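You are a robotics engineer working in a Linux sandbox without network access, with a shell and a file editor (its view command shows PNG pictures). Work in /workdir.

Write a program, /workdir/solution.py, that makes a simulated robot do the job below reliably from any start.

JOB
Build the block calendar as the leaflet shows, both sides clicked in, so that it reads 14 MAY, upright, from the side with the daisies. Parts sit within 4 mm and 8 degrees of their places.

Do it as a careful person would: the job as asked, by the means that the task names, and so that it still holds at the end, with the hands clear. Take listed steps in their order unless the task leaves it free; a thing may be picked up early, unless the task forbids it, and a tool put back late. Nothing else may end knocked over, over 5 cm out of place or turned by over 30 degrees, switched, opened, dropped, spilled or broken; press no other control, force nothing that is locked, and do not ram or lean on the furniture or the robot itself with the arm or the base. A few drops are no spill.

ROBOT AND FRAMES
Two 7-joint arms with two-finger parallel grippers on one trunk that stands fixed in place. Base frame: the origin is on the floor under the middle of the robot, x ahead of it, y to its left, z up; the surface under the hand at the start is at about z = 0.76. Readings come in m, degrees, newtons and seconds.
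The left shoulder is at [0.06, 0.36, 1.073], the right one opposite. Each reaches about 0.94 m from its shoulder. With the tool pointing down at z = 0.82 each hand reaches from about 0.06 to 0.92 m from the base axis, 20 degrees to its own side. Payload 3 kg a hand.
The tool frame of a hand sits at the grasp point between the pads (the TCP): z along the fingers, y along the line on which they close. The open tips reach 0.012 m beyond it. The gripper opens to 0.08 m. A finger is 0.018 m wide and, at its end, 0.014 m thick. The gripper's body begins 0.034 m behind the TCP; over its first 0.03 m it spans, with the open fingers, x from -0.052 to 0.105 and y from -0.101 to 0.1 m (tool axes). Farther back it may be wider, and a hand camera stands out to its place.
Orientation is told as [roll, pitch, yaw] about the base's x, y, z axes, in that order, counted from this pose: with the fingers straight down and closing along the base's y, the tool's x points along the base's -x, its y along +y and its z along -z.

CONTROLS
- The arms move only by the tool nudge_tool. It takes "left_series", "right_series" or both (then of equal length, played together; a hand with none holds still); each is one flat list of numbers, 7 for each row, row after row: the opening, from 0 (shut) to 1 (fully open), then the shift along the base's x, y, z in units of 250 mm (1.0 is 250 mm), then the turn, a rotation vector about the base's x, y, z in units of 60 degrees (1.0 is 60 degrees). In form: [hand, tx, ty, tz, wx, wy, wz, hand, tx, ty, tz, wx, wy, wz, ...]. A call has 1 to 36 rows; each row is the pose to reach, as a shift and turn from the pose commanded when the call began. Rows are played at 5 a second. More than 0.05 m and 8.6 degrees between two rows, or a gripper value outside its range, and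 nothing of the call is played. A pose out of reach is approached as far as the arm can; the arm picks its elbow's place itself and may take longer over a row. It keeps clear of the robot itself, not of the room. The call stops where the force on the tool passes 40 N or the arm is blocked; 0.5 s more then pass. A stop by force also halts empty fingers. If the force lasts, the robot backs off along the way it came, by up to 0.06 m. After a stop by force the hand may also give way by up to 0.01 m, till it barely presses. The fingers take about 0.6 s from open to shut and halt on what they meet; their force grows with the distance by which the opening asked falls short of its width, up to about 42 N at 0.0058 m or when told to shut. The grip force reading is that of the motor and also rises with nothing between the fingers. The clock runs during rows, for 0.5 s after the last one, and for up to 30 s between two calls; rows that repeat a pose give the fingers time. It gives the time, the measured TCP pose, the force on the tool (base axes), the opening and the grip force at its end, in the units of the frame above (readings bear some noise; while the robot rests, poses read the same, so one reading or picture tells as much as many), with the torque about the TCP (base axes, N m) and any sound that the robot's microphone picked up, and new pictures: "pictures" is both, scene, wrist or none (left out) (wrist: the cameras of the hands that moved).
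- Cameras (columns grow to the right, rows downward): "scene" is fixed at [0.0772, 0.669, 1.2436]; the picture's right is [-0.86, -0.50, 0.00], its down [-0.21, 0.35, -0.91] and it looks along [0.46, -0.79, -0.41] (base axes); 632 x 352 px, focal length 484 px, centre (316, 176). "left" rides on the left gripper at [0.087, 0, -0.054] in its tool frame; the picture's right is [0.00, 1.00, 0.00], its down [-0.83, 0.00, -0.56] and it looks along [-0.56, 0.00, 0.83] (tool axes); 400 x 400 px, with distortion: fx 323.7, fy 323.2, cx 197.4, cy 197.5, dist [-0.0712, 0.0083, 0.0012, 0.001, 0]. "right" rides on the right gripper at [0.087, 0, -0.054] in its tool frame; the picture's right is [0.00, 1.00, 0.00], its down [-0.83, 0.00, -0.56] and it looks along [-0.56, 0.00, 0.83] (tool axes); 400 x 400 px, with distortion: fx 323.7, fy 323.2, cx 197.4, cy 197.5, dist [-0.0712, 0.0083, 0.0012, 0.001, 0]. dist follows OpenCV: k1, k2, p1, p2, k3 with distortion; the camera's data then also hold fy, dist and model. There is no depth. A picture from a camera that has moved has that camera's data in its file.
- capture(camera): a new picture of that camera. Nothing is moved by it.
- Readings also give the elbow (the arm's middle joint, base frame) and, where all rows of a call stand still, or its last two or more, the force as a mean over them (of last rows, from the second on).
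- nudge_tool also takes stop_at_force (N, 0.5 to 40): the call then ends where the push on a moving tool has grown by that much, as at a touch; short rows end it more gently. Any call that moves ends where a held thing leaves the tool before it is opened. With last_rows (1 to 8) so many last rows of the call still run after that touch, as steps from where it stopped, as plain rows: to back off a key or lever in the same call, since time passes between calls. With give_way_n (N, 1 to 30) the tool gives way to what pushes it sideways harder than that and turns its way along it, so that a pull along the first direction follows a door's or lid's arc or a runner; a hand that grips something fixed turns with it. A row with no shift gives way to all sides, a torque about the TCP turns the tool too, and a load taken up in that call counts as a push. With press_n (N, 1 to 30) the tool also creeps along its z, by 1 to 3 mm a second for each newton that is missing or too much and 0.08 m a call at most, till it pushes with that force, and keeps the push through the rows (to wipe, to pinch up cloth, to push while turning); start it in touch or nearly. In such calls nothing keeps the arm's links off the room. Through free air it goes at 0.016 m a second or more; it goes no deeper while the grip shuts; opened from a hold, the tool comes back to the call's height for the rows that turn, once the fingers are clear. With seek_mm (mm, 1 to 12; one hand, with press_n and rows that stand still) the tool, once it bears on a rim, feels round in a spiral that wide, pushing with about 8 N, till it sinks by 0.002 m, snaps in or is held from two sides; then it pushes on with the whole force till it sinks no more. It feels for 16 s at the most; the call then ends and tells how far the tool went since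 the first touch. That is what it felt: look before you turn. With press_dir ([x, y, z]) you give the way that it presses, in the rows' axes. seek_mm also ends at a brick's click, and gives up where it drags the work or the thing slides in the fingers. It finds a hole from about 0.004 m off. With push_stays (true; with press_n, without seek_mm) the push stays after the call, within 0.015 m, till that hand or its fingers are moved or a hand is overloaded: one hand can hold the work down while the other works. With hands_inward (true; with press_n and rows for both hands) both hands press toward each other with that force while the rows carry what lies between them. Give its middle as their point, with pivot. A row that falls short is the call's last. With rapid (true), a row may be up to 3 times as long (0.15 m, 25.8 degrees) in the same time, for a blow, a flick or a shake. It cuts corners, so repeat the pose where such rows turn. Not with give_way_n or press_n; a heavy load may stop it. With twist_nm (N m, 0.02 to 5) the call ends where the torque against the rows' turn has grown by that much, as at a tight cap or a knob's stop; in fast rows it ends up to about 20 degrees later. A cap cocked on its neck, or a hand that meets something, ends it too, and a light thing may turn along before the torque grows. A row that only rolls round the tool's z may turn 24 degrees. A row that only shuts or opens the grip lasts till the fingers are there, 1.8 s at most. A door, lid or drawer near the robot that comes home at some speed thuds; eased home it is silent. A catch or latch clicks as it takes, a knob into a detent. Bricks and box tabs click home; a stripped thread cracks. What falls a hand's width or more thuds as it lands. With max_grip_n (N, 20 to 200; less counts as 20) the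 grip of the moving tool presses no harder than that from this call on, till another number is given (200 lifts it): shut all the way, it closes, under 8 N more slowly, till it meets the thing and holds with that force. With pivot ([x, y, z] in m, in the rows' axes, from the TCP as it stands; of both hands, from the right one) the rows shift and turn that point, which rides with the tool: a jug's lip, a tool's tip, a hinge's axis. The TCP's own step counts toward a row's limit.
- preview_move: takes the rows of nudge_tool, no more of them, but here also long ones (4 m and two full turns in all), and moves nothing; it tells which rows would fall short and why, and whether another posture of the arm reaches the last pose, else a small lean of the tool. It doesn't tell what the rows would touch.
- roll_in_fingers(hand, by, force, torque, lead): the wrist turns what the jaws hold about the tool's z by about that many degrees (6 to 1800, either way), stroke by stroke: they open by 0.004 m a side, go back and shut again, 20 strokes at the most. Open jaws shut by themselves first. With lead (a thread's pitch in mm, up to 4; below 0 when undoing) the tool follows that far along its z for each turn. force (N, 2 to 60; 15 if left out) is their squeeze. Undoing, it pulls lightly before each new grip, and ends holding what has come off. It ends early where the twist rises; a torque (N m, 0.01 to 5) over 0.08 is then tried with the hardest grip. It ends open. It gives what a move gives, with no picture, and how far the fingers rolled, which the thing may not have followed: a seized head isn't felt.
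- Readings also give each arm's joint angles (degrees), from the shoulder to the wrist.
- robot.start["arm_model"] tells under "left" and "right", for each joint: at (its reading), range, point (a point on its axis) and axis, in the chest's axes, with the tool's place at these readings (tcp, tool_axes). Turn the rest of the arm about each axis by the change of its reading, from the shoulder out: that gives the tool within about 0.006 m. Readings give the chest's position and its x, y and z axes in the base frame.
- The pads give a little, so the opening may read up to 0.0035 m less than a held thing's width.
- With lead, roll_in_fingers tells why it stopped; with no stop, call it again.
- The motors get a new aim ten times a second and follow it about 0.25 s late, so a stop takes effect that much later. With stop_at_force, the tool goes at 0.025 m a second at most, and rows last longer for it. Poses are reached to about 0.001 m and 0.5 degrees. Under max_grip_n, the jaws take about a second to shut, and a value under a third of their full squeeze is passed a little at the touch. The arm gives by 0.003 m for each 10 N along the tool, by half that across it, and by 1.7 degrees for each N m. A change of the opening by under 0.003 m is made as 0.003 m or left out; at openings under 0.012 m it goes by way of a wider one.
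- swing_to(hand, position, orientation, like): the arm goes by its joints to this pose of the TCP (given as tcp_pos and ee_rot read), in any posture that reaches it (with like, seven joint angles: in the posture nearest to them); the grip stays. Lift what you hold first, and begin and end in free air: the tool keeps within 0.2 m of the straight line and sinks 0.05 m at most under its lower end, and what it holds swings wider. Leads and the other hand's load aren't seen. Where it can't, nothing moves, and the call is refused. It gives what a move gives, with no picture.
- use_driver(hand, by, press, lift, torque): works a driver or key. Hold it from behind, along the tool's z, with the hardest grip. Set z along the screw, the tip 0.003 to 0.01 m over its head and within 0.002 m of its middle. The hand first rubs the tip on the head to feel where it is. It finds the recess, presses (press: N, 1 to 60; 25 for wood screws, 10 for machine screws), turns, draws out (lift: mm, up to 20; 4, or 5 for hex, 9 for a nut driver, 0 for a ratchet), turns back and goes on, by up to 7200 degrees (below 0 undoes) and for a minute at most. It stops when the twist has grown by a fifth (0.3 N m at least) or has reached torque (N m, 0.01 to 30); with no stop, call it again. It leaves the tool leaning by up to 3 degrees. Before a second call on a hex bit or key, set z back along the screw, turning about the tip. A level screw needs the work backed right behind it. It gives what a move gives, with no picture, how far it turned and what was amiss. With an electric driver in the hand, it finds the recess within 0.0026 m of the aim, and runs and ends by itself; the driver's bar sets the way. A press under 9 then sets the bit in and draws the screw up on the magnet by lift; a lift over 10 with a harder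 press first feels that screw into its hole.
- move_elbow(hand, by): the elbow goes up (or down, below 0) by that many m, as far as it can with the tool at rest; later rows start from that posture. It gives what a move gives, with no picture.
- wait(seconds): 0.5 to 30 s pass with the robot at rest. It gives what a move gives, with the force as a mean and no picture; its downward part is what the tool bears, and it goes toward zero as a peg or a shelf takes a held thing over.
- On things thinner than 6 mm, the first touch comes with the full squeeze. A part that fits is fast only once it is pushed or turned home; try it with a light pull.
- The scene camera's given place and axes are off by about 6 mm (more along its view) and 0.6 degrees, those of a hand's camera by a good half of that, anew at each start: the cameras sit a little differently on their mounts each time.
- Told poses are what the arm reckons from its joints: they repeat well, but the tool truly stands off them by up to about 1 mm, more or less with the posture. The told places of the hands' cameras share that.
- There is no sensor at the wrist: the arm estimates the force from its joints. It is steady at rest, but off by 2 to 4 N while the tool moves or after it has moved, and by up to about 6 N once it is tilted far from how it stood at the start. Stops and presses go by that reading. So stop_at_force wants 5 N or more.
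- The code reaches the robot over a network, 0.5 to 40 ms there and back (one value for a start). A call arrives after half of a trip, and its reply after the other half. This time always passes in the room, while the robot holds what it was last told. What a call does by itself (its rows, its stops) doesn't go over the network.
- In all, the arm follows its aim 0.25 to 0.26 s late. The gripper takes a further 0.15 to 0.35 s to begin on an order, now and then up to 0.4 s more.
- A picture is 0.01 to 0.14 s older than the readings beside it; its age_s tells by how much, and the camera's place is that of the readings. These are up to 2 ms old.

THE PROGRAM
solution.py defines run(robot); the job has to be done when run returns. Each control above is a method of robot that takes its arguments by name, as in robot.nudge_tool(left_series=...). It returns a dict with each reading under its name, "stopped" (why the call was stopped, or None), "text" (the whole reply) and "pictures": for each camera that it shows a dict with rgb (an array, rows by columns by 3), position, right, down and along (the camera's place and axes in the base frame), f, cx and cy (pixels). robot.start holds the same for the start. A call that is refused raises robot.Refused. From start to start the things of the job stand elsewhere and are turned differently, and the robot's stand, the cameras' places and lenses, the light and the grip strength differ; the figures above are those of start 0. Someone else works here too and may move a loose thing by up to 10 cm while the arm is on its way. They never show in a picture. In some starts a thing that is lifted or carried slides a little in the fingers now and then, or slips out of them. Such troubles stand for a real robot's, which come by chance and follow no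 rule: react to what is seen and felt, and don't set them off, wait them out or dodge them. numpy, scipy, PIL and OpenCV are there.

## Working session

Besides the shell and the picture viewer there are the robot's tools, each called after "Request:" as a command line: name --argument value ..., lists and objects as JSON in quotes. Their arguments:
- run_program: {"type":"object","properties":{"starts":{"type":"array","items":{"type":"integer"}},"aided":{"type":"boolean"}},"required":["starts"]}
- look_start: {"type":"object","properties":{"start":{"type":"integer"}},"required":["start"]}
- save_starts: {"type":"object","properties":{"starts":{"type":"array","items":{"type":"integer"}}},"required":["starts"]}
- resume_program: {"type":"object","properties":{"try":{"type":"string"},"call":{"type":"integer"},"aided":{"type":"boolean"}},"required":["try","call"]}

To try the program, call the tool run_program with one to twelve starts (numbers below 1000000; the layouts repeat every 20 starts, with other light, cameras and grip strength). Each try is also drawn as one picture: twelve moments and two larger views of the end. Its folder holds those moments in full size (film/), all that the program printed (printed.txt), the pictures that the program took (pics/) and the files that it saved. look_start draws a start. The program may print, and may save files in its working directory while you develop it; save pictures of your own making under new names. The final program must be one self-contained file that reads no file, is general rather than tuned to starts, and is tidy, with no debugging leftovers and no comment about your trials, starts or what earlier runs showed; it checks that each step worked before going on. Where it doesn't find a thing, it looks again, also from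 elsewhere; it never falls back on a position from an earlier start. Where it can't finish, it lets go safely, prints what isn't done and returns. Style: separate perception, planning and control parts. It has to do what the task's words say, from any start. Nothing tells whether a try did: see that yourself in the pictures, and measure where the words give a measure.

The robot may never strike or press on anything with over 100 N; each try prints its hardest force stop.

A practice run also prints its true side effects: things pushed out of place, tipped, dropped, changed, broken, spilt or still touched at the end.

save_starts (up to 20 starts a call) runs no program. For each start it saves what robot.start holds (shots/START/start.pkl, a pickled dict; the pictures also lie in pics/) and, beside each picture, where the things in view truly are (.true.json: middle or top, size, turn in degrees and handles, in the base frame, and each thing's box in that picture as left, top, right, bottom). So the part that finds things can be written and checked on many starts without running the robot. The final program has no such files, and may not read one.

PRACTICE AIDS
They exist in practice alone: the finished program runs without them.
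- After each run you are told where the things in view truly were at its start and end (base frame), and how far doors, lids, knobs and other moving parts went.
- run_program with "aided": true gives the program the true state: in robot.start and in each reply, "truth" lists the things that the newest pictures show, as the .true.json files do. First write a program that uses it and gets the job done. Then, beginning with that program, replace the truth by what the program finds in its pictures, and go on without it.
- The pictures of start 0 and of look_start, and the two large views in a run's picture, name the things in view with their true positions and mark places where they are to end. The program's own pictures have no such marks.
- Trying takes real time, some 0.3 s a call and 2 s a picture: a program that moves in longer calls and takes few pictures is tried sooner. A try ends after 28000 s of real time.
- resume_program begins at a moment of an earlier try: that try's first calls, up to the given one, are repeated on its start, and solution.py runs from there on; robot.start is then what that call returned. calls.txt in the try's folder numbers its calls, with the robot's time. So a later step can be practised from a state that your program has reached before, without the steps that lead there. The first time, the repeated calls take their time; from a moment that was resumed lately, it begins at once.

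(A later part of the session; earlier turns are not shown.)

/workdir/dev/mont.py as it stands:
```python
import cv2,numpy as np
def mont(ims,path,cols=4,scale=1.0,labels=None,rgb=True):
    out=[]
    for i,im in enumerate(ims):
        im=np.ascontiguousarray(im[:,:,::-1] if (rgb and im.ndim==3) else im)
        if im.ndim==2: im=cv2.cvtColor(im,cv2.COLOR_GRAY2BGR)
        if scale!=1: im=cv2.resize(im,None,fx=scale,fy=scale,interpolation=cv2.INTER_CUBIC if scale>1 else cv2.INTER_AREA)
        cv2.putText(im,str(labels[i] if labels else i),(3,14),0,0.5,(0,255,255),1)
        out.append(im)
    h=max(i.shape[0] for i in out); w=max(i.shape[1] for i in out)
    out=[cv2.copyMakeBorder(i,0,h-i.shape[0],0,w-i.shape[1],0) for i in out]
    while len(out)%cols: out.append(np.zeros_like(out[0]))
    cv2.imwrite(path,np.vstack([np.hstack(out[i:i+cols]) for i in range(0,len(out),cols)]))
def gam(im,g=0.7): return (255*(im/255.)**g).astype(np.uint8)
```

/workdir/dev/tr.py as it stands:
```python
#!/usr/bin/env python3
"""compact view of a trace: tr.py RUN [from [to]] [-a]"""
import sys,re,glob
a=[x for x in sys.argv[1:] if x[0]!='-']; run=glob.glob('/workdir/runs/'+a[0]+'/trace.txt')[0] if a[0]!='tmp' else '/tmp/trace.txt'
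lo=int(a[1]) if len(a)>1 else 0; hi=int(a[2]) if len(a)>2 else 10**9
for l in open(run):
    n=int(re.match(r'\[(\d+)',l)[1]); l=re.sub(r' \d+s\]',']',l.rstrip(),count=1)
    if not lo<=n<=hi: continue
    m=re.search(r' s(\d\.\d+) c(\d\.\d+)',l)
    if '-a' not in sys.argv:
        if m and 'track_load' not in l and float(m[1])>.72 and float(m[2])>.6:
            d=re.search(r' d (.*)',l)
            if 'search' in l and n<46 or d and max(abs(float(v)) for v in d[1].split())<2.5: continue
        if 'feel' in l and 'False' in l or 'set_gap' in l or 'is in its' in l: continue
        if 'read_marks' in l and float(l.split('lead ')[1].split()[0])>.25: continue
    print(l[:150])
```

```bash
cd /workdir; cat src/34_plan_grasp.py
```

```text
HOVER = 60 * MM
SLACK = 4 * MM
SAG = 16 * MM

Transfer = collections.namedtuple("Transfer", "hand grasp width target final")


class Grasps:
    """The ways to hold a shape: tool poses in its frame, with their widths and drawbacks."""

    LEANS = (0, 8, -8, 15, -15, 22, -22, 30, -30, 37, -37, 44, -44, 51, -51)
    OFFSETS = np.array([0, 4, -4, 8, -8, 16, -16, 26, -26, 36, -36, 46, -46]) * MM
    TAB_OFFSETS = np.array([39, -39]) * MM

    def __init__(self, shape):
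        found = []
        for axes in right_angle_turns():
            corners = shape.corners @ axes
            room = max(np.ptp(corners[:, 0]) / 2 - 10 * MM, 4.5 * MM)
            if shape is SIDE and axes[1, 1] and axes[2, 0]:
                room = shape.half[2] - 10 * MM
                found += self._entering(corners[8:], axes, self.TAB_OFFSETS, self.LEANS[:5])
            found += self._entering(corners, axes, self.OFFSETS[np.abs(self.OFFSETS) < room],
                                    self.LEANS)
        tools, widths, costs = (np.array(field) for field in zip(*found))
        clear = HAND_BODY.clearance(tools, shape.blocks) > 3 * MM
        self.tools, self.widths, self.costs = tools[clear], widths[clear], costs[clear]
        self.symmetries = np.array(shape.symmetries)
        twins = (self.symmetries[:, None] @ self.tools).reshape(len(self.symmetries), -1, 16)
        self.twins = KDTree(self.tools.reshape(-1, 16)).query(twins)[1]

    @staticmethod
    def _entering(corners, axes, offsets, leans):
        """The grasps that close along the axes' y and come in along their z."""
        length, width, depth = np.ptp(corners, axis=0)
        if width > WIDEST_GAP - 3 * MM:
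            return
        full = min(depth - 2.5 * MM, 0.42 * depth + 4.5 * MM)
        for bite, lean, offset in itertools.product(
                (full, 0.7 * full) if full > 9 * MM else (full,), leans, offsets):
            sine, cosine = np.sin(np.radians(lean)), np.cos(np.radians(lean))
            tip = max(12 * cosine + 6 * abs(sine), 10 * cosine + 9 * abs(sine)) * MM
            touch = max(FINGER_REACH - bite / 2, 2 * MM)
            position = (offset - touch * sine, 0, corners[:, 2].min() + bite - tip)
            area = min(bite, 19 * MM) * min(length / 2 + 6 * MM - abs(offset), length, 18 * MM)
            cost = (150 * MM ** 2 / area + abs(offset) / (16 * MM) + abs(lean) / 100
                    + 0.3 * (bite < full) + 1.5 * (width > WIDEST_GAP - 10 * MM))
            yield pose(axes @ position, axes @ turn(EY, lean)), width, cost

    def costs_at(self, frames, hands, obstacles):
        """The cost of each grasp, by frame, hand and grasp; infinite where it won't do."""
        tools = np.asarray(frames)[:, None] @ self.tools
        costs = np.full((len(frames), len(hands), len(self.tools)), np.inf, np.float32)
        upright = (tools[..., 2, 2] < -0.4) & (np.abs(tools[..., 2, 1]) < 0.65)
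        for width in np.unique(self.widths):
            at, grasp = np.nonzero(upright & (self.widths == width))
            costs[at, :, grasp] = approach_costs(tools[at, grasp], width + SLACK, hands, obstacles)
        return costs

    def any_way_round(self, frames, hands, obstacles):
        """The frames in all turns that keep the shape, and the grasps' costs at those."""
        costs = np.concatenate([self.costs_at([frame], hands, obstacles) for frame in frames])
        return ((np.asarray(frames)[:, None] @ self.symmetries).reshape(-1, 4, 4),
                costs[:, :, self.twins].swapaxes(1, 2).reshape(-1, *costs.shape[1:]))


@functools.lru_cache
def grasps_of(shape):
    return Grasps(shape)


def grasp_costs(part, scene, hands, obstacles):
    """What it costs to take the part where it is, by hand and grasp."""
    grasps = grasps_of(part.shape)
    return grasps.costs_at([scene.poses[part]], hands, obstacles)[0] + grasps.costs


def way_in(tools):
    """The poses by which a tool comes to its place: first along the fingers, then straight down."""
    poses = np.repeat(np.asarray(tools)[None], 5, axis=0)
    for frames, share in zip(poses, (0.75, 0.75, 0.5, 0.25, 0)):
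        frames[..., 2, 3] += share * HOVER
    poses[0, ..., :3, 3] -= 0.25 * HOVER * poses[0, ..., :3, 2]
    return poses


def approach_costs(tools, gap, hands, obstacles):
    """What it costs each hand to come down to each tool pose with the fingers that far apart."""
    costs = np.full((len(tools), len(hands)), np.inf)
    fingers, index = finger_boxes(gap), np.arange(len(tools))
    space = np.full(len(tools), Boxes.FAR)
    for stage in way_in(tools)[::-1]:
        raised = stage[index]
        space[index] = np.minimum(space[index], HAND_BODY.clearance(raised, obstacles))
        index = index[(space[index] > 3 * MM) & (fingers.clearance(raised, obstacles) > 1.1 * MM)]
    tools = tools[index]
    room = np.column_stack([hand.kinematics.room(tools) for hand in hands])
    cramped = finger_boxes(gap + 6 * MM).clearance(tools, obstacles) < 1.1 * MM
    shared = cramped + (lean_of(tools) / 30) ** 2 + ((12 - space[index] / MM).clip(0) / 5) ** 2
    costs[index] = np.where(room > 0, shared[:, None] + ((20 - room).clip(0) / 12) ** 2, np.inf)
    return costs


def fits(hand, tool, gap, obstacles):
    """Tells whether the hand can still come to that pose, with less to spare than is planned."""
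    return (hand.kinematics.room(tool)[0] > -4
            and HAND_BODY.clearance(tool, obstacles)[0] > 1.5 * MM
            and finger_boxes(gap).clearance(tool, obstacles)[0] > 0)


def widest_gap(tool, width, obstacles):
    """An opening with good room round a part that the hand can come down with, or None."""
    way = way_in(tool)[1:]
    if HAND_BODY.clearance(way, obstacles).min() > 1.5 * MM:
        for extra, margin in ((16, 1.5), (10, 1.5), (7, 1.0), (4, 0.3)):
            gap = min(width + extra * MM, WIDEST_GAP)
            if finger_boxes(gap).clearance(way, obstacles).min() > margin * MM:
                return gap
    return None


def lift_over(part, target, things):
    """How high above the target the part is clear of everything, even if it sags in the grip."""
    lifts = np.arange(24, 100, 2) * MM
    space = part.shape.blocks.clearance([shifted(target, lift * EZ) for lift in lifts], things)
    return lifts[np.argmax((space > 5 * MM) | (lifts == lifts[-1]))] + SAG


def plan_put_down(hand, scene):
    """A pose in which the hand can set down what it holds, as it holds it."""
    part = hand.load.part
    rests = np.array([rest @ same for rest in staging_poses(part, scene)
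                      for same in part.shape.symmetries])
    tools = rests @ inverse(hand.load.pose)
    costs = approach_costs(tools, hand.load.width + SLACK, [hand], scene.obstacles([part]))[:, 0]
    return rests[np.argmin(np.minimum(costs, 100 + 100 * tools[:, 2, 2]) + effort(hand, tools) / 5)]


def free_spots(part, scene, count):
    """Points on the board, apart from each other, with room for the part to be set down."""
    grid = [(x, y, 0) for x in range(-250, 251, 20) for y in range(-80, 61, 20)]
    points = apply(scene.board, np.array(grid) * MM)
    taken = Boxes.union([scene.things([part]), PUSH_LANE.moved(scene.poses[PLINTH])])
    space = taken.distances(points + 10 * MM * EZ).min(1) - part.shape.radius
    near = (scene.poses[part] + scene.poses[PLINTH])[:3, 3] / 2
    merit = np.minimum(space, 0.04) - 0.08 * np.linalg.norm(points - near, axis=1)
    spots = []
    for point in points[np.argsort(-merit)][space[np.argsort(-merit)] > 8 * MM]:
        if len(spots) < count and all(np.linalg.norm(point - spot) > 0.075 for spot in spots):
            spots.append(point)
    return spots


def staging_poses(part, scene):
    """Poses for the part to rest in between two grasps; a side may also stand in the rack."""
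    shape = part.shape
    poses = [shape.resting(turn(EZ, angle) @ shape.stance, *spot[:2], scene.floor)
             for spot in free_spots(part, scene, 4) for angle in range(0, shape.period, 30)]
    if shape is SIDE:
        others = [frame[:3, 3] for other, frame in scene.poses.items() if other is not part]
        poses += [seat for seat in scene.rack @ np.array(RACK_SEATS)
                  if np.linalg.norm(others - seat[:3, 3], axis=1).min() > 0.03]
    return poses


def tipped(part, frame, floor):
    """Poses on an edge from which the part tips into that pose when it is let go."""
    half, rotation, (x, y) = part.shape.half, frame[:3, :3], frame[:2, 3]
    angle = 70 if part.shape in (SIDE, SLAB) else 20
    return [part.shape.resting(turn(rotation[:, axis], sign * angle) @ rotation, x, y, floor)
            for axis in range(3) for sign in (-1, 1)
            if abs(rotation[2, axis]) < 0.1 and half[axis] == half.max()]


class TransferPlanner:
    """Finds the next move of a part toward its place: straight there or by way of the board.

    mishaps: (hand, tool pose) of earlier grasps that went wrong; others are preferred, and a
    spot where that happened three times is given up
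    """

    REGRASP = 4.0

    def __init__(self, part, scene, hands, mishaps=()):
        self.part, self.scene, self.hands, self.grasps = part, scene, hands, grasps_of(part.shape)
        self.obstacles = Boxes.union([scene.obstacles([part]), scene.calendar_before(part)])
        self.take = grasp_costs(part, scene, hands, scene.obstacles([part]))
        tools, failures = scene.poses[part] @ self.grasps.tools, 0
        for hand, tool in mishaps:
            alike = np.linalg.norm(tools[:, :3, :3] - tool[:3, :3], axis=(1, 2)) < 0.5
            self.take[hands.index(hand), alike] += 1.0
            failures += ((np.linalg.norm(tools[:, :3, 3] - tool[:3, 3], axis=1) < 7 * MM)
                         & (np.abs(tools[:, :3, 1] @ tool[:3, 1]) > 0.9))
        self.take += np.where(failures < 3, failures, np.inf)
        self.targets = scene.set_downs(part)
        later = STEPS[STEPS.index(part):]
        in_calendar = [other for other in later if other in scene.poses
                       and scene.over_plinth(scene.poses[other][:3, 3])]
        self.put = self.grasps.costs_at(self.targets, hands, Boxes.union(
            [scene.obstacles([part] + in_calendar), scene.calendar_before(part)]))

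    def onward(self):
        """The transfers that lead toward the part's place, the best one first."""
        if not np.isfinite(self.take).any() or not np.isfinite(self.put).any():
            return []
        found = self._ranked(self.take + self.put, self.targets, True)
        if not found or found[0][0] > self.take.min() + self.put.min() + self.REGRASP + 1.5:
            found += self._by_the_board(False)
        if min(found, key=lambda pair: pair[0], default=[np.inf])[0] > 14:
            found += self._by_the_board(True)
        return [transfer for _, transfer in sorted(found, key=lambda pair: pair[0])]

    def aside(self):
        """The transfers to a spot from which the part can be fetched when its turn comes."""
        return [transfer for _, transfer in self._by_the_board(False, 50.0)]

    def _ranked(self, costs, targets, final, count=40):
        """The cheapest (cost, transfer) pairs from costs by target, hand and grasp."""
        order, ranked = np.argpartition(costs, count, axis=None)[:count], []
        for at, arm, index in zip(*np.unravel_index(order, costs.shape)):
            hand, grasp = self.hands[arm], self.grasps.tools[index]
            if np.isfinite(costs[at, arm, index]):
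                tools = np.array([hand.aim, self.scene.poses[self.part] @ grasp,
                                  targets[at] @ grasp])
                turning = np.abs(np.diff(hand.kinematics.wrist_yaw(tools))) @ (0.03, 0.12)
                ranked.append((costs[at, arm, index] + turning, Transfer(
                    hand, grasp, self.grasps.widths[index], targets[at], final)))
        return sorted(ranked, key=lambda pair: pair[0])

    def _by_the_board(self, tipping, dead_end=np.inf):
        """Works back from the place, grasp by grasp, through the poses the part can rest in."""
        rests = staging_poses(self.part, self.scene)
        if not rests:
            return []
        edges = [(edge, index) for index, rest in enumerate(rests[:len(rests) // 2])
                 for edge in tipped(self.part, rest, self.scene.floor) if tipping]
        releases, costs = self.grasps.any_way_round(
            rests + [edge for edge, _ in edges], self.hands, self.obstacles)
        turns = len(self.grasps.symmetries)
        settles = np.add.outer(np.array([*range(len(rests)), *(index for _, index in edges)])
                               * turns, np.arange(turns)).ravel()
        at_rest, to_go = costs[:len(rests) * turns], self.put.min(0)
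        for _ in range(5):
            onward = np.minimum((at_rest + (self.grasps.costs + to_go)).min((1, 2)), dead_end)
            through = costs + np.float32(onward[settles, None, None] + self.REGRASP)
            to_go = np.minimum(to_go, through.min(0))
        return self._ranked(np.float32(self.take) + through, releases, False)


def in_the_way(part, scene, hands):
    """A part to be set aside before this one is fitted, or None.

    That is one that lies in the calendar too early, one that the growing calendar would hem
    in, or one that keeps the hands from taking this part or from pushing or sliding it.
    """
    def cost_now(taken, *without):
        return grasp_costs(taken, scene, hands, scene.obstacles([taken, *without])).min()

    later = [other for other in STEPS[STEPS.index(part) + 1:] if other in scene.poses]
    for other in reversed(later):
        if scene.over_plinth(scene.poses[other][:3, 3]) and other not in scene.built:
            return other
    for other in later:
        if other not in scene.built and other.shape is not SIDE:
            turn_come = Boxes.union([scene.obstacles(STEPS[:STEPS.index(other) + 1]),
                                     scene.calendar_before(other)])
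            then = grasp_costs(other, scene, hands, turn_come).min()
            if then > 5 and cost_now(other) < then - 2:
                return other
    if next_stroke(part, scene) is not None:
        lane = PUSH_LANE.moved(scene.poses[PLINTH])
        for other in reversed(later):
            if other.shape.blocks.clearance(scene.poses[other], lane)[0] < 0:
                return other
    if np.isinf(cost_now(part)):
        room = part.shape.blocks.moved(scene.poses[part])
        for other in [other for other in later if other.shape is not SIDE]:
            if (np.isfinite(cost_now(part, other))
                    or other.shape.blocks.clearance(scene.poses[other], room)[0] < 6 * MM):
                return other
    return None


# A stroke runs along the y of its start, which is level with the part's underside.
Stroke = collections.namedtuple("Stroke", "start length result")
Push = collections.namedtuple("Push", "cost hand gap start end result")


class AskewBar:
    """A bar's ends in the calendar's axes, mirrored so that its right end is the one ahead.

    leading, trailing: how far each end's back corner is behind the sides' front edges
    play: how far the leading end is from the side next to it
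    """

    def __init__(self, part, frame, scene):
        local = inverse(scene.poses[PLINTH]) @ frame
        yaw = twist_between(part.nearest_variant(part.place, local), local)[5]
        self.lead, self.yaw = (1 if yaw > 0 else -1), abs(yaw)
        self.x, self.y, self.z = local[:3, 3] * (self.lead, 1, 1)
        corners = BAR.half[:2] * [(-1, 1), (1, 1), (1, -1)]
        turned = corners @ turn(EZ, np.degrees(self.yaw))[:2, :2].T
        trailing, back, front = turned + (self.x, self.y)
        self.trailing_corner = trailing
        self.leading, self.trailing = back[1] - ENTRANCE, trailing[1] - ENTRANCE
        self.play = HALF_WAY_ACROSS - front[0] + max(ENTRANCE - front[1], 0) * np.tan(self.yaw)


def next_stroke(part, scene):
    """The push that takes a bar on the plinth toward its place, or None if there is none.

    A bar that would catch on a side is first pushed sideways.
    """
    plinth, frame = scene.poses[PLINTH], scene.poses[part]
    if part.shape is not BAR or np.degrees(np.hypot(*scene.misplacement(part)[3:5])) > 5:
        return None
    bar = AskewBar(part, frame, scene)
    if (abs(bar.z - BAR.half[2]) > 2 * MM or abs(bar.x) > 12 * MM or np.degrees(bar.yaw) > 40
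            or bar.leading < 1.5 * MM or bar.y > part.place[1, 3]):
        return None
    if bar.trailing > 1.5 * MM or bar.play < 1.5 * MM:
        y = bar.y - BAR.half[1] / np.cos(bar.yaw) - 12 * MM * np.tan(bar.yaw) - 3 * MM
        return Stroke(plinth @ pose((bar.lead * bar.x, y, 0)),
                      part.place[1, 3] - BAR.half[1] + 0.6 * MM - y,
                      part.nearest_variant(scene.place(part), frame))
    x, y = bar.trailing_corner
    start = pose((bar.lead * (x - 3 * MM), min(y - 6 * MM, ENTRANCE - 12 * MM), 0),
                 turn(EZ, -90 * bar.lead))
    slant = max(y - start[1, 3] - 8 * MM, 0) * np.tan(bar.yaw)
    return Stroke(plinth @ start, bar.play + slant + 4.5 * MM,
                  shifted(frame, (bar.play + slant) * (plinth @ start)[:3, 1]))


def loosening_strokes(part, scene):
    """The strokes along its own axes by which a part can be slid; it may graze things then."""
    shape, frame, obstacles = part.shape, scene.poses[part], scene.obstacles([part])
    outline = apply(frame, np.linspace(*shape.edges.swapaxes(0, 1), 15).reshape(-1, 3))

    def space(frame):
        return shape.solids.clearance(shifted(frame, 1.5 * MM * EZ), obstacles)[0]

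    for way in [sign * axis for axis in frame[:3, :3].T if abs(axis[2]) < 0.7 for sign in (1, -1)]:
        middle, starts = pose(frame[:3, 3], turn(EZ, heading(way) - 90)), []
        x, y, z = apply(inverse(middle), outline).T
        for aside in (0, 0.55 * x.min(), 0.55 * x.max()):
            met = np.abs(x - aside) < FINGER_THICKNESS
            rear = y[met].min()
            starts.append(middle @ pose((aside, rear - 3 * MM, z[met & (y < rear + 5 * MM)].min())))
        for length in np.arange(15, 110, 15) * MM:
            moved = shifted(frame, length * middle[:3, 1])
            if (space(moved) < min(space(frame), 0) - 2 * MM - 0.15 * length
                    or scene.on_board(moved[:3, 3]) != scene.on_board(frame[:3, 3])):
                break
            level = scene.settled(part, moved)
            yield from (Stroke(start, length + 3 * MM, level if space(level) > 0 else moved)
                        for start in starts)


def pushes(part, stroke, gap, tools, scene, hands):
    """The pushes that make the stroke, from tool poses in the frame of its start."""
    ways = np.array([shifted(stroke.start, along * stroke.start[:3, 1]) @ tools
                     for along in np.linspace(0, stroke.length, 3)])
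    costs = np.max([approach_costs(way, gap, hands, scene.obstacles([part])) for way in ways], 0)
    costs += lean_of(tools)[:, None] / 20
    costs += np.column_stack([effort(hand, ways[0]) for hand in hands]) / 20
    clear = hand_boxes(gap).clearance(ways[0], part.shape.blocks.moved(scene.poses[part])) > 0
    return [Push(costs[index, arm], hands[arm], gap, *ways[::2, index], stroke.result)
            for index, arm in np.argwhere(np.isfinite(costs) & clear[:, None])]


def pushing_tools(gap, yaws):
    """Tool poses with the fingers' tips just behind and above the start of a stroke."""
    tools = []
    for yaw, lean in itertools.product(yaws, Grasps.LEANS[:13]):
        tool = tool_pose(15.5 * MM * EZ, yaw, lean)
        tool[1, 3] = -11 * MM if yaw % 180 else -gap / 2 - FINGER_THICKNESS
        tools.append(shifted(tool, -7 * MM * tool[:3, 2] * (1, 1, 0)))
    return np.array(tools)


def cheapest(options):
    return min(options, key=lambda option: option.cost, default=None)


def plan_push(part, scene, hands):
    """The best way to make a bar's next stroke with the back of a finger, or None."""
    stroke = next_stroke(part, scene)
    return stroke and cheapest(
        push for gap in (0.03, 0.05, 0.065, 0.08)
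        for push in pushes(part, stroke, gap, pushing_tools(gap, (0, 180)), scene, hands))


def plan_loosening(part, scene, hands, earlier):
    """The best push that slides a hemmed-in part toward where a hand can take it, or None.

    earlier: the pushes made so far; others are preferred
    """
    grasps, tools, options = grasps_of(part.shape), pushing_tools(0, (0, 90, 180, 270)), []
    spots = np.reshape(free_spots(part, scene, 4), (-1, 3))

    def to_go(frame):
        return np.linalg.norm(spots - frame[:3, 3], axis=1).min(initial=1.0)

    for stroke in loosening_strokes(part, scene):
        push = cheapest(pushes(part, stroke, 0, tools, scene, hands))
        if push is None:
            continue
        take = grasps.costs_at([stroke.result], hands, scene.obstacles([part])) + grasps.costs
        if np.isfinite(take).any() or to_go(stroke.result) < to_go(scene.poses[part]) - 5 * MM:
            off_middle = abs(apply(inverse(stroke.start), stroke.result[:3, 3])[0])
            repeats = sum(distance_and_angle(push.start, old.start)[0] < 7 * MM for old in earlier)
            lengths = stroke.length + 2 * to_go(stroke.result) + 5 * off_middle
            options.append(push._replace(
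                cost=push.cost + min(take.min(), 20) + 20 * repeats + lengths / 0.04))
    return cheapest(options)
```

```bash
cd /workdir; cat dev/lib.py; cat dev/ed.py; python3 dev/tr.py 039_start55 255 300 -a | cut -c1-200 | head -90
```

```text
import sys,glob,pickle,json,time,os
sys.path.insert(0,'/workdir/dev')
for _f in sorted(glob.glob('/workdir/src/*.py')): exec(compile(open(_f).read(),_f,'exec'))
from mont import *
np.set_printoptions(precision=3,suppress=True,linewidth=160)
exec(open('/workdir/dev/logrobot.py').read())
def load_log(run):
    f=open(run+'/log.pkl','rb'); start=pickle.load(f); calls=[]
    try:
        while True: calls.append(pickle.load(f))
    except (EOFError,pickle.UnpicklingError): pass
    files={k:sorted(glob.glob('%s/pics/*_%s.png'%(run,k)),key=lambda f:int(os.path.basename(f).split('_')[0])) for k in('left','right','scene')}
    def fill(rep,n):
        for k,v in rep['pictures'].items(): v['file']=files[k].pop(0); v['rgb']=cv2.imread(v['file'])[:,:,::-1].copy()
    fill(start,0)
    for name,n,k,rep in calls:
        if isinstance(rep,dict): fill(rep,n)
    return start,calls
def all_truth(n):
    d={}
    for f in glob.glob('/workdir/shots/%d/pics/*.true.json'%n):
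        for t in json.load(open(f))['things']: d[(t['name'],tuple(t['centre']))]=t
    return list(d.values())
class Stub: pass
def load_collect(run):
    start,calls=load_log(run); r=Stub(); r.start=start; H={h:Hand(r,h) for h in('left','right')}
    pics=[('start',h,H[h].picture(start['pictures'][h])) for h in H]; truth={}
    for name,n,k,rep in [('',0,0,start)]+calls:
        if name=='capture': last=rep
        if name=='note': pics.append((k['tag'],k['hand'],H[k['hand']].picture(last['pictures'][k['hand']])))
        elif 'truth' in rep:
            for t in rep['truth']: truth[t['name'],round(t['centre'][1],2) if 'side' in t['name'] else 0]=t
    return H,pics,true_scene(list(truth.values())),truth
def fmt(tw): return ' '.join('%5.1f'%v for v in np.r_[tw[:3]*1000,np.degrees(tw[3:])])
def draw(pic,items,scale=2,g=.7):
    im=cv2.resize(gam(pic.rgb,g),None,fx=scale,fy=scale,interpolation=cv2.INTER_CUBIC)
    for shape,frame,*rest in items:
        E=apply(frame,shape.edges); t=np.linspace(0,1,25)[:,None]
        P=(E[:,:1]+t*(E[:,1:]-E[:,:1])).reshape(-1,3)
        P=P[pic.shows(P,Boxes.union([shape.solids.moved(frame)]+rest))]
        for u in pic.project(P): cv2.circle(im,tuple(int(v) for v in (u+.5)*scale),0,(255,0,0),-1)
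    return im
COLLECT=['runs/011_start0','runs/011_start12']+sorted(glob.glob('runs/012_start*'))

class EndOfLog(BaseException): pass
class Replay:
    """feeds a logged try back to the program; stops at call `until` or where the program does something else"""
    class Refused(Exception): pass
    def __init__(s,run,until=10**9,tol=.02):
        s.start,calls=load_log(run); s.calls=[c for c in calls if c[0]!='note']; s.n=0; s.t=0; s.until=until; s.truth=s.start.get('truth'); s.tol=tol
    def __getattr__(s,name):
        def call(**k):
            if s.n>=min(len(s.calls),s.until): raise EndOfLog('end at %d'%s.n)
            nm,n,kk,rep=s.calls[s.n]
            same=nm==name and set(kk)==set(k) and all(len(k[a])==len(kk[a]) and np.abs(np.array(k[a])-kk[a]).max()<s.tol for a in k if 'series' in a)
            if s.tol>9: same=nm==name
            if not same: raise EndOfLog('diverged at %d: %s'%(n,name))
            s.n+=1
            if isinstance(rep,str): raise s.Refused(rep)
            s.t=rep.get('t',s.t); s.truth=rep.get('truth',s.truth); return rep
        return call
def replay(run_,until=10**9,trace=False,tol=.02):
    global BUILDER,ROBOT
    ROBOT=Replay(run_,until,tol)
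    try:
        if trace: exec(open('/workdir/dev/trace.py').read(),globals()); run(ROBOT)
        else: BUILDER=Builder(ROBOT); BUILDER.build()
    except EndOfLog as e: print(str(e))
    return BUILDER

BYNAME={p.name:p for p in STEPS+[PLINTH]}
def moment(run,n):
    """scene before the observation at call n, hands, and a function that gives the picture of any call"""
    run=glob.glob('/workdir/runs/'+run)[0]; st,calls=load_log(run); f=open(run+'/scenes.pkl','rb'); best=None
    try:
        while True:
            s=pickle.load(f)
            if s[0]>n: break
            if best is None or s[0]>best[0]: best=s
    except EOFError: pass
    for q in sorted(glob.glob('/workdir/runs/*_'+run.split('_')[-1]+'/log.pkl'))[::-1]:
        if len(st['pictures'])<3:
            try: st=pickle.load(open(q,'rb'))
            except EOFError: pass
    r=Stub(); r.start=st; H=[Hand(r,h) for h in('left','right')]
    sc=Scene(best[1]); sc.poses={BYNAME[k]:v for k,v in best[2].items()}; sc.built=[BYNAME[k] for k in best[3]]; sc.read={BYNAME[k] for k in best[4]}; sc.gift_box=best[6]
    def note(upto):
        for name,k,kw,rep in calls:
            if k<=upto and isinstance(rep,dict) and 'left_tcp_pos' in rep:
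                for h in H: h._note(rep); h.aim=h.tool
    for h,c,l in zip(H,best[5],best[7]): h.mount.correction=c; h.mount.slack=1.5*MM; h.load=l and Load(BYNAME[l[0]],l[1],l[2])
    def pic(k):
        note(k); rep=[c for c in calls if c[1]==k and c[0]=='capture'][0][3]; name=list(rep['pictures'])[0]
        p=H[name=='right'].picture(rep['pictures'][name]); p.truth={t['name']:t for t in rep.get('truth',[])}; note(n); return p
    note(n); return sc,H,pic
def sub(path,*pairs):
    path='/workdir/src/'+[f for f in __import__('os').listdir('/workdir/src') if f.startswith(path)][0] if not path.startswith(('/','dev')) else path
    s=open(path).read()
    for a,b in zip(pairs[::2],pairs[1::2]):
        assert s.count(a)==1,(path,s.count(a),a[:70])
        s=s.replace(a,b)
    open(path,'w').write(s)
def swap(path,start,end,new):
    """replace from the line that starts with `start` up to (not including) `end` (None = end of file)"""
    path='/workdir/src/'+[f for f in __import__('os').listdir('/workdir/src') if f.startswith(path)][0]
    s=open(path).read(); assert s.count(start)==1,(path,s.count(start),start); i=s.index(start); j=len(s) if end is None else s.index(end,i+1)
    open(path,'w').write(s[:i]+new+s[j:])
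[255] track_calendar s1.00 c0.84 v0.37 n22 d 0.7 -0.7 0.0 -0.1 -0.2 0.0
[255] track roof s0.98 c0.86 v1.00 n76 d 0.4 0.2 0.3 0.2 0.1 -0.1
[258] feel left False z 0.7800 err -0.3 -0.0 -0.6 0.0 -0.2 -0.3 F [1.7, -0.4, 0.8]
[260] set_gap left 49.0 36N q [  2.  36.  36. 124. -46.  40. -19.]
[263] track_load roof s0.96 c0.82 v0.95 n104 d(tool) 0.6 -1.0 -0.8 -0.0 -0.2 -0.1
[265] search_calendar s0.00 c0.66 v0.00 n0 d 0.0 0.0 0.0 -0.2 -0.2 0.0
[267] track_calendar s0.76 c0.54 v0.31 n19 d 0.5 0.3 0.1 -0.0 -0.2 0.3
[267] search_calendar s0.82 c0.75 v0.16 n10 d 60.1 -66.2 0.0 -0.3 0.2 -172.6
[269] search_calendar s0.92 c0.80 v0.24 n15 d -0.4 0.7 0.0 -0.1 -0.2 -0.2
[271] search_calendar s0.86 c0.74 v0.22 n13 d -13.6 -51.1 -0.1 -0.0 -0.0 112.6
[273] search_calendar s0.92 c0.83 v0.13 n8 d -83.8 -33.7 0.0 0.0 -0.0 -14.8
[273] >> Trying again: the calendar isn't seen well enough.
[275] track_load roof s0.98 c0.64 v0.95 n104 d(tool) -0.1 0.0 0.2 0.1 -0.4 0.0
[276] feel left True z 0.7801 err 0.2 0.7 0.6 0.1 -0.1 0.0 F [1.1, 0.6, -0.2]
[282] track roof s1.00 c0.78 v1.00 n75 d 0.7 -1.7 0.1 0.0 0.1 0.1
[282] sits roof False off -136.2 -119.4 -70.8 0.0 0.1 -22.9
[282] TRANSFER roof left w50 [ 0.  0. 10.] [ 0.485 -0.102  0.78 ] yaw -180 tilt 0 -> [0.563 0.061 0.851] yaw -157 tilt 0 True
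[284] track roof s0.99 c0.63 v1.00 n72 d -0.5 0.2 -0.2 0.0 0.2 0.0
[287] feel left False z 0.7796 err -0.3 -0.6 -0.0 -0.2 -0.1 -0.1 F [1.8, 0.6, 1.0]
[289] set_gap left 49.0 37N q [  1.  57.  50. 104. -58.  49. -99.]
[292] track_load roof s0.92 c0.68 v0.90 n81 d(tool) -0.4 -0.9 -0.4 0.0 -0.1 0.2
[292] track_calendar s0.35 c0.28 v0.71 n42 d -5.6 6.7 0.0 -0.0 0.1 -2.3
[294] track_calendar s0.30 c0.24 v1.02 n61 d -1.1 -0.9 0.1 0.1 -0.1 3.0
[294] search_calendar s0.65 c0.71 v0.30 n18 d -100.8 31.9 -0.0 -0.0 0.0 -143.4
[296] track_calendar s0.07 c0.00 v1.22 n73 d -2.2 -1.8 0.1 -0.0 -0.0 -1.3
[296] search_calendar s0.83 c0.69 v0.21 n13 d -31.6 77.6 0.1 -0.0 -0.0 165.2
[298] track_calendar s0.01 c0.00 v0.97 n58 d 0.0 -0.3 0.1 -0.0 -0.0 -0.2
[298] search_calendar s0.28 c0.69 v0.32 n19 d -47.9 -285.6 -0.0 0.0 -0.0 119.5
[300] track_calendar s0.02 c0.00 v0.61 n36 d 0.2 -0.3 0.1 -0.0 -0.0 -0.1
[300] search_calendar s0.44 c0.74 v0.31 n19 d -55.4 -98.1 0.1 -0.0 -0.0 45.3
```

```bash
cd /workdir; cat src/20_percept.py
```

```text
# ======================================================================================
# Perception
# ======================================================================================

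# Colours as (log red/green, log blue/green), with their spread along and across the hue.
COLOURS = {
    "teal": (-0.42, -0.10, 0.11, 0.08), "cream": (0.05, -0.12, 0.10, 0.07),
    "wood": (0.24, -0.39, 0.11, 0.06), "green": (-0.39, -0.62, 0.18, 0.10),
    "orange": (0.46, -0.76, 0.15, 0.08), "yellow": (0.15, -1.05, 0.28, 0.09),
    "pink": (0.47, 0.04, 0.14, 0.08), "blue": (-0.46, 0.30, 0.14, 0.08),
    "purple": (0.42, 0.68, 0.22, 0.10),
}
# What a colour may pass for from afar, where it is thin or in glare, and how much that counts.
LOOKALIKES = [("orange", "wood", 0.5), ("pink", "cream", 0.3), ("wood", "cream", 0.3),
              ("yellow", "cream", 0.25)]


def camera_pose(shot):
    """The place that a picture's camera is told to have: x right, y down, z along its view."""
    axes = np.column_stack([shot["right"], shot["down"], shot["along"]])
    return pose(shot["position"], Rotation.from_matrix(axes).as_matrix())


class Picture:
    """A picture of a hand's camera, freed of distortion."""

    def __init__(self, shot, mount, tool, gap):
        lens = np.array([[shot["f"], 0, shot["cx"]], [0, shot.get("fy", shot["f"]), shot["cy"]],
                         [0, 0, 1.0]])
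        height, width = shot["rgb"].shape[:2]
        maps = cv2.initUndistortRectifyMap(lens, np.array(shot.get("dist", np.zeros(5))), None,
                                           lens, (width, height), cv2.CV_32FC1)
        self.rgb = cv2.remap(shot["rgb"].astype(np.float32), *maps, cv2.INTER_CUBIC,
                             borderMode=cv2.BORDER_REPLICATE).clip(0, 255)
        self.told = camera_pose(shot)
        self.lens, self.size, self.tool, self.mount = lens, np.array([width, height]), tool, mount
        self.fingers = finger_boxes(gap).moved(tool)
        self.range = (self.told[2, 3] - TABLE_HEIGHT) / max(-self.told[2, 2], 0.3)

    @property
    def camera(self):
        return self.told @ self.mount.correction

    def homogeneous(self, points):
        camera = self.camera
        return (np.asarray(points) - camera[:3, 3]) @ camera[:3, :3] @ self.lens.T

    def project(self, points):
        scaled = self.homogeneous(points)
        return scaled[..., :2] / np.maximum(scaled[..., 2:], 1e-3)

    def on_plane(self, pixels, height):
        """Where the pixels' rays meet the level plane at that height."""
        camera = self.camera
        rays = np.insert(pixels, 2, 1.0, axis=1) @ np.linalg.inv(self.lens).T @ camera[:3, :3].T
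        return camera[:3, 3] + rays * ((height - camera[2, 3]) / np.minimum(rays[:, 2:], -1e-3))

    def shows(self, points, blockers=None, border=3):
        """Tells for each point whether it is in the picture and not hidden."""
        pixels = self.project(points)
        seen = ((pixels > border) & (pixels < self.size - 1 - border)).all(1)
        hiders = [self.fingers.grown(self.mount.slack)] + ([blockers] if blockers else [])
        seen[seen] = ~Boxes.union(hiders).hide(points[seen], self.camera[:3, 3])
        return seen

    def likeness(self):
        """For each colour and pixel, how probable it is that the pixel has that colour."""
        return classify_colours(self.rgb, LOOKALIKES if self.range > 0.27 else [])

    def edginess(self):
        """How near each pixel is to an edge: one image for each 30 degrees, stacked in rows."""
        smooth = cv2.GaussianBlur(self.rgb, (0, 0), 1.0)
        down, right = np.gradient(2 * smooth / (3 + 0.02 * smooth.mean(2, keepdims=True)),
                                  axis=(0, 1))
        window, images = (1 + 2 * round(1.2 * MM * self.lens[0, 0] / self.range),) * 2, []
        for way in np.exp(1j * np.radians(range(0, 180, 30))):
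            change = (right + 1j * down) * np.complex64(way).conj()
            contrast = np.linalg.norm(change.imag, axis=2) - np.linalg.norm(change.real, axis=2)
            images.append(cv2.blur(cv2.dilate(1 - 2 / (2 + contrast.clip(0)), np.ones(window)),
                                   window))
        return np.vstack(images)


def sample(image, pixels, interpolation=cv2.INTER_LINEAR):
    """The image's values at an array of pixels that has at least two leading axes."""
    grid = pixels.reshape(len(pixels), -1, 2).astype(np.float32)
    values = cv2.remap(image, grid, None, interpolation, borderMode=cv2.BORDER_REPLICATE)
    return values.reshape(pixels.shape[:-1] + image.shape[2:])


def classify_colours(rgb, lookalikes):
    """The colours' probabilities in a picture, whose cast is judged by the board's teal."""
    smooth = np.sqrt(cv2.GaussianBlur(rgb * rgb, (0, 0), 1.2))
    logs = np.log(smooth + 4)
    chroma = np.dstack([logs[..., 0] - logs[..., 1], logs[..., 2] - logs[..., 1]])
    cast = chroma - np.float32(COLOURS["teal"][:2])
    board = (np.abs(cast) < 0.2).all(2) & (smooth[..., 1] > 25) & (smooth[..., 1] < 245)
    if board.sum() > 3000:
        chroma -= 0.7 * np.median(cast[board], axis=0)
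    noise = (2.5 / (smooth[..., 1] + 4)) ** 2
    glare = 0.1 * np.clip((smooth.max(2) - 235) / 20, 0, 1)
    scores = {}
    for name, (red, blue, along, across) in COLOURS.items():
        hue = unit(np.float32([red, blue]))
        offset = chroma - np.float32([red, blue])
        radial, lateral = offset @ hue, offset @ np.float32([-hue[1], hue[0]])
        misfit = (radial ** 2 / (along ** 2 + noise + glare * (radial < 0) * (red ** 2 + blue ** 2))
                  + lateral ** 2 / (across ** 2 + noise + 0.1 * glare))
        scores[name] = (1 + misfit / 8) ** -5
    total = sum(scores.values()) + 0.002
    likeness = {name: (score / total).astype(np.float32) for name, score in scores.items()}
    for name, other, share in lookalikes:
        likeness[name] = likeness[name] + np.float32(share * scores[other] / total)
    return likeness


def spread(shift, spin, axes=np.eye(3)):
    """The uncertainty of a pose: millimetres along and degrees about the given axes."""
    scales = np.concatenate([np.broadcast_to(shift, 3) * MM, np.radians(np.broadcast_to(spin, 3))])
    return np.kron(np.eye(2), axes) * scales


class Traces:
    """The contrast across short pieces of a shape's edges, as the pictures show it.

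    grain: by how many pixels a piece may be off; more than one where it is close to the lens
    """

    STEP = 0.5
    PIECE = 14
    SAMPLES = np.linspace(-0.9, 0.9, 9)

    def __init__(self, shape, frame, pictures, blockers, reach):
        self.offsets = np.arange(-reach, reach + self.STEP / 2, self.STEP)
        blockers = Boxes.union([shape.solids.moved(frame), blockers])
        found = [self._trace(shape, frame, picture, blockers) for picture in pictures]
        self.slopes, self.contrast, self.weights = (np.concatenate(field) for field in zip(*found))
        self.grain = np.maximum(0.33 * MM * np.linalg.norm(self.slopes[:, :3], axis=1), 1.0)

    def _trace(self, shape, frame, picture, blockers):
        ends = apply(frame, shape.edges)
        lengths = np.linalg.norm(np.diff(picture.project(ends), axis=1)[:, 0], axis=1)
        lengths[(picture.homogeneous(ends)[..., 2] < 0.01).any(1)] = 0
        counts = np.where(lengths < 7, 0, np.clip(np.round(lengths / self.PIECE), 1, 30))
        edge = np.repeat(np.arange(len(ends)), counts.astype(int))
        rank = np.arange(len(edge)) - np.searchsorted(edge, edge)
        share = (1 - 4 / lengths[edge]) / counts[edge]
        along = (2 / lengths[edge])[:, None] + share[:, None] * (
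            rank[:, None] + 0.5 + self.SAMPLES / 2)
        points = ends[edge, :1] + along[..., None] * np.diff(ends, axis=1)[edge]
        seen = picture.shows(points[:, ::4].reshape(-1, 3), blockers).reshape(-1, 3).all(1)
        insets = shape.edge_insets(apply(inverse(frame), picture.camera[:3, 3]))
        points = (points + (insets @ frame[:3, :3].T)[edge, None])[seen]
        if not len(points):
            return np.zeros((0, 6)), np.zeros((0, len(self.offsets))), np.zeros(0)

        pixels = picture.project(points)
        way = pixels[:, -1] - pixels[:, 0]
        length = np.linalg.norm(way, axis=1)
        normal = way[:, ::-1] * (-1, 1) / length[:, None]
        steps = np.arange(-2, len(self.offsets) + 2) * self.STEP + self.offsets[0]
        grid = pixels[:, :, None] + normal[:, None, None] * steps[:, None]
        profile = sample(picture.rgb, grid).mean(1)
        change = np.linalg.norm(profile[:, 4:] - profile[:, :-4], axis=2)
        contrast = change / (3.0 + 0.02 * profile[:, 2:-2].mean(2))

        middle = points[:, len(self.SAMPLES) // 2]
        nudged = picture.project(middle[:, None] + np.eye(3) * 1e-5)
        slope = ((nudged - picture.project(middle)[:, None]) @ normal[..., None])[..., 0] / 1e-5
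        slopes = np.hstack([slope, np.cross(middle - frame[:3, 3], slope)])
        return slopes, contrast, np.minimum(length / self.PIECE, 1.2)

    def best_twist(self, uncertainty):
        """Tries a grid of poses for the one that lays the most edge on contrast."""
        effect = self.slopes @ uncertainty
        directions = np.linalg.svd(effect * self.weights[:, None], full_matrices=False)[2][:3]
        grids = []
        for direction in directions:
            pixels = max(np.percentile(np.abs(effect @ direction), 85), 1e-3)
            count = int(min(2.5 * pixels, self.offsets[-1]) / 1.2)
            grids.append(np.arange(-count, count + 1) * 1.2 / pixels)
        trials = np.stack(np.meshgrid(*grids), -1).reshape(-1, 3) @ directions
        merit = np.pad(self.contrast / (self.contrast + 4), ((0, 0), (1, 1)), constant_values=0.2)
        index = (trials @ effect.T - self.offsets[0]) / self.STEP + 1.5
        index = np.clip(index, 0, merit.shape[1] - 1).astype(int)
        score = merit[np.arange(len(merit)), index] @ self.weights / self.weights.sum()
        return uncertainty @ trials[np.argmax(score - 0.004 * (trials ** 2).sum(1))]

    def matches(self, twist, tolerance):
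        """For each piece the place and the strength of the peak that fits this twist best."""
        before, peak, after = self.contrast[:, :-2], self.contrast[:, 1:-1], self.contrast[:, 2:]
        places = self.offsets[1:-1] + self.STEP / 2 * (before - after) / np.minimum(
            before - 2 * peak + after, -1e-6)
        strength = np.where((peak > before) & (peak >= after), np.clip((peak - 1) / 2, 0, 1), 0)
        misfit = (places - (self.slopes @ twist)[:, None]) / self.grain[:, None]
        nearness = np.exp(-0.5 * (misfit / tolerance) ** 2)
        best = np.arange(len(peak)), np.argmax(strength * np.sqrt(peak) * nearness, axis=1)
        return places[best], strength[best]


class Sighting:
    """A fitted pose.

    support: the share of the visible edges that the pictures bear out
    length: how many pieces of edge are visible
    firmness: the support in that level direction in which it is least
    colour: the share of the visible faces that has the part's colour
    doubt: what speaks against it otherwise
    """

    def __init__(self, frame, support=0.0, length=0.0, information=np.zeros((6, 6))):
        self.pose, self.support, self.length, self.information = frame, support, length, information
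        self.firmness = self.colour = self.in_view = self.doubt = 0.0

    @property
    def merit(self):
        return (self.support * min(self.colour / 0.7, 1.0) * min(self.in_view / 0.5, 1.0)
                - self.doubt)

    @property
    def rank(self):
        """Of two sightings of the same part, the one of higher rank is to be believed."""
        return self.merit + 0.6 * self.colour


def fit_edges(shape, guess, pictures, uncertainty, blockers, reach=14):
    """The pose near the guess at which the shape's edges lie on those in the pictures."""
    traces = Traces(shape, guess, pictures, blockers, reach)
    if len(traces.weights) < 6:
        return Sighting(guess)
    frame = twisted(guess, traces.best_twist(uncertainty))
    prior = np.linalg.inv(uncertainty @ uncertainty.T)
    for tolerance in (2.5, 1.5, 1.0):
        traces = Traces(shape, frame, pictures, blockers, 5)
        if len(traces.weights) < 6:
            return Sighting(guess)
        twist, drift = np.zeros(6), twist_between(guess, frame)
        for _ in range(4):
            places, strength = traces.matches(twist, tolerance)
            misfit = (places - traces.slopes @ twist) / traces.grain
            weights = (traces.weights * strength / (1 + (2 * misfit / tolerance) ** 2) ** 1.5
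                       / (0.6 * traces.grain) ** 2)
            information = traces.slopes.T @ (traces.slopes * weights[:, None])
            twist = np.linalg.solve(information + prior,
                                    traces.slopes.T @ (weights * places) - prior @ drift)
        frame = twisted(frame, twist)
    borne_out = traces.weights * np.minimum(2 * strength, 1) * (np.abs(misfit) < 1.0)
    length = traces.weights.sum()
    sighting = Sighting(frame, borne_out.sum() / length, length, information)
    ways = traces.slopes[:, :2].T / np.linalg.norm(traces.slopes[:, :3], axis=1)
    sighting.firmness = np.linalg.eigvals(np.linalg.solve(
        ways * traces.weights @ ways.T + 2 * np.eye(2), ways * borne_out @ ways.T)).real.min()
    return sighting


def colour_share(part, frame, pictures, blockers):
    """How much of what should be the part has its colour, and how much of it is in view.

    Glare may hide any colour.
    """
    points = apply(frame, part.shape.skin)
    values, in_view = [], 0.0
    for picture in pictures:
        seen = picture.shows(points, blockers)
        if seen.any():
            pixels = picture.project(points[seen])[None]
            values.append(np.maximum(sample(picture.likeness[part.colour], pixels),
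                                     0.55 * (sample(picture.rgb, pixels).max(2) > 245)))
            in_view = max(in_view, seen.mean())
    return (float(np.hstack(values).mean()) if values else 0.0), in_view


def rough_fits(part, frames, picture, skin=None):
    """How well the part fits the picture at each of many poses, in three shares.

    They tell how much of its skin has its colour, how much of a rim round it has that colour,
    too, and how much of its outline lies on edges. Pixels are complex numbers here.
    """
    views = np.float32(picture.lens @ inverse(picture.camera)[:3] @ frames)

    def project(points):
        x, y, z = (views @ np.float32(np.insert(points, 3, 1, axis=1).T)).swapaxes(0, 1)
        return (x + 1j * y) / np.maximum(z, 0.01)

    def share(image, pixels, layer=0):
        inside = ((pixels.real > 0) & (pixels.real < picture.size[0] - 1)
                  & (pixels.imag > 0) & (pixels.imag < picture.size[1] - 1))
        grid = np.stack([pixels.real, pixels.imag + layer * picture.size[1]], -1)
        return np.where(inside, sample(image, grid), 0.25).mean(1)

    corners, rows = project(part.shape.corners), np.arange(len(frames))[:, None]
    ways = np.complex64(np.exp(-2j * np.pi * np.arange(16) / 16))
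    hull = corners[rows, (corners[:, None] * ways[:, None]).real.argmax(2)]
    legs = np.roll(hull, -1, axis=1) - hull
    ends = np.abs(legs).cumsum(1)
    stations = ends[:, -1:] * np.float32(np.arange(0.5, 32) / 32)
    leg = rows, (ends[:, None] < stations[..., None]).sum(2)
    along = legs[leg] / np.abs(legs[leg])
    outline = hull[leg] + legs[leg] - along * (ends[leg] - stations)
    rim = outline - 1j * along * (4 * MM * picture.lens[0, 0] / views[:, 2, 3:])
    likeness = picture.likeness[part.colour]
    return (share(likeness, project(part.shape.skin[::2] if skin is None else skin)),
            share(likeness, rim),
            share(picture.edginess, outline, np.round(np.angle(along) * 6 / np.pi) % 6))


def rough_merits(*arguments):
    covered, spilt, edged = rough_fits(*arguments)
    return covered - 0.7 * spilt + 0.8 * edged - np.maximum(0.45 - covered, 0) * 3


def level_candidates(part, floor, picture, allowed, others, cover=None):
    """The poses that fit best of those in which the part lies at that height, clear of others.

    cover: boxes in the part's frame that hide some of it
    """
    shape = part.shape
    rotation, period = shape.stance, min(shape.period, 180)
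    pixels = np.argwhere(picture.likeness[part.colour][::2, ::2] > 0.3)[:, ::-1] * 2.0
    middle = rotation @ shape.blocks.centres[0]
    centres = picture.on_plane(pixels, floor + shape.depth(rotation) + middle[2])
    centres = centres[np.linalg.norm(centres - picture.camera[:3, 3], axis=1) < 0.6]
    pitch = max(2.5 * MM, np.sort(shape.half)[1] / 6)
    cells = np.unique(np.round(centres[allowed(centres), :2] / pitch), axis=0)
    if not len(cells):
        return []
    centres = np.insert(cells * pitch, 2, centres[0, 2], axis=1)
    frames, merits = [], []
    for angle in range(0, period, 6):
        turned = pose(rotation=turn(EZ, angle) @ rotation) @ pose(-shape.blocks.centres[0])
        frames.append(np.tile(turned, (len(centres), 1, 1)))
        frames[-1][:, :3, 3] += centres
        eye = apply(inverse(turned), picture.camera[:3, 3] - centres.mean(0))
        skin = cover and shape.skin[~cover.hide(shape.skin, eye)]
        merits.append(rough_merits(part, frames[-1], picture, skin))
    found = best_distinct(shape, np.concatenate(frames), np.concatenate(merits), others,
                          6 if part is PLINTH else 4)
    return found + [about_face(frame) for frame in found if shape.period > period]


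def tumbled_candidates(part, point, floor, pictures, others):
    """Poses near the point, turned any way, that fit the pictures. Found by annealing."""
    shape, random = part.shape, np.random.default_rng(len(pictures))
    frames, merits = np.tile(pose(point), (1500, 1, 1)), np.full(1500, -np.inf)
    for step, size in enumerate(np.append([9, 9, 9], np.geomspace(0.7, 0.04, 120))):
        if step in (20, 50):
            best = np.argsort(-merits)[:len(merits) // 3]
            frames, merits = frames[best], merits[best]
        trials, moves = frames.copy(), random.normal(size=(2, len(frames), 3))
        trials[:, :3, 3] += moves[0] * min(size, 0.7) * 15 * MM
        spins = Rotation.from_rotvec(moves[1] * size / 2).as_matrix()
        trials[:, :3, :3] = spins @ frames[:, :3, :3]
        lowest = floor - (trials[:, 2, :3] @ shape.corners.T).min(1)
        trials[:, 2, 3] = np.maximum(trials[:, 2, 3], lowest)
        new = np.mean([rough_merits(part, trials, picture) for picture in pictures], axis=0)
        frames[new > merits], merits = trials[new > merits], np.maximum(new, merits)
    return best_distinct(shape, frames, merits, others, 8)


def best_distinct(shape, frames, merits, others, count):
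    """The best of the poses that are clear of the other things and unlike each other."""
    best = np.argsort(-merits)[:min((merits > 0.15).sum(), 3000)]
    frames, found = frames[best][shape.solids.clearance(frames[best], others) > -5 * MM], []
    while len(found) < count and len(frames):
        found.append(frames[0])
        twins = (frames[0] @ shape.symmetries)[:, :3, :3]
        alike = np.einsum("nij,sij->ns", frames[:, :3, :3], twins).max(1) > 2.93
        near = np.linalg.norm(frames[:, :3, 3] - frames[0, :3, 3], axis=1) < shape.radius / 4
        frames = frames[~(near & alike)]
    return found


def find_board(pictures):
    """The board's pose from the teal in the pictures, or None if its outline isn't whole."""
    pitch, height = 3 * MM, TABLE_HEIGHT + BOARD_SIZE[2]
    x, y = np.meshgrid(np.arange(0.1, 1.2, pitch), np.arange(-0.8, 0.8, pitch), indexing="ij")
    points = np.stack([x, y, np.full_like(x, height)], -1)
    teal = np.zeros(x.shape, np.float32)
    for picture in pictures:
        seen = picture.shows(points.reshape(-1, 3)).reshape(x.shape)
        teal = np.maximum(teal, seen * sample(picture.likeness["teal"], picture.project(points)))
    mask = cv2.morphologyEx(np.uint8(teal > 0.5), cv2.MORPH_OPEN, np.ones((5, 5), np.uint8))
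    count, labels, stats, _ = cv2.connectedComponentsWithStats(mask)
    if count < 2:
        return None
    patch = points[labels == 1 + stats[1:, cv2.CC_STAT_AREA].argmax()][:, :2]
    corners = cv2.boxPoints(cv2.minAreaRect(np.float32(patch / MM))) * MM
    short, long = sorted(np.diff(corners[:3], axis=0), key=np.linalg.norm)
    if np.abs(np.linalg.norm([long, short], axis=1) - BOARD_SIZE[:2]).max() > 0.025:
        return None
    right = unit(long) * -np.sign(long[1])
    return pose((*corners.mean(0), height), turn(EZ, heading(right)))
```

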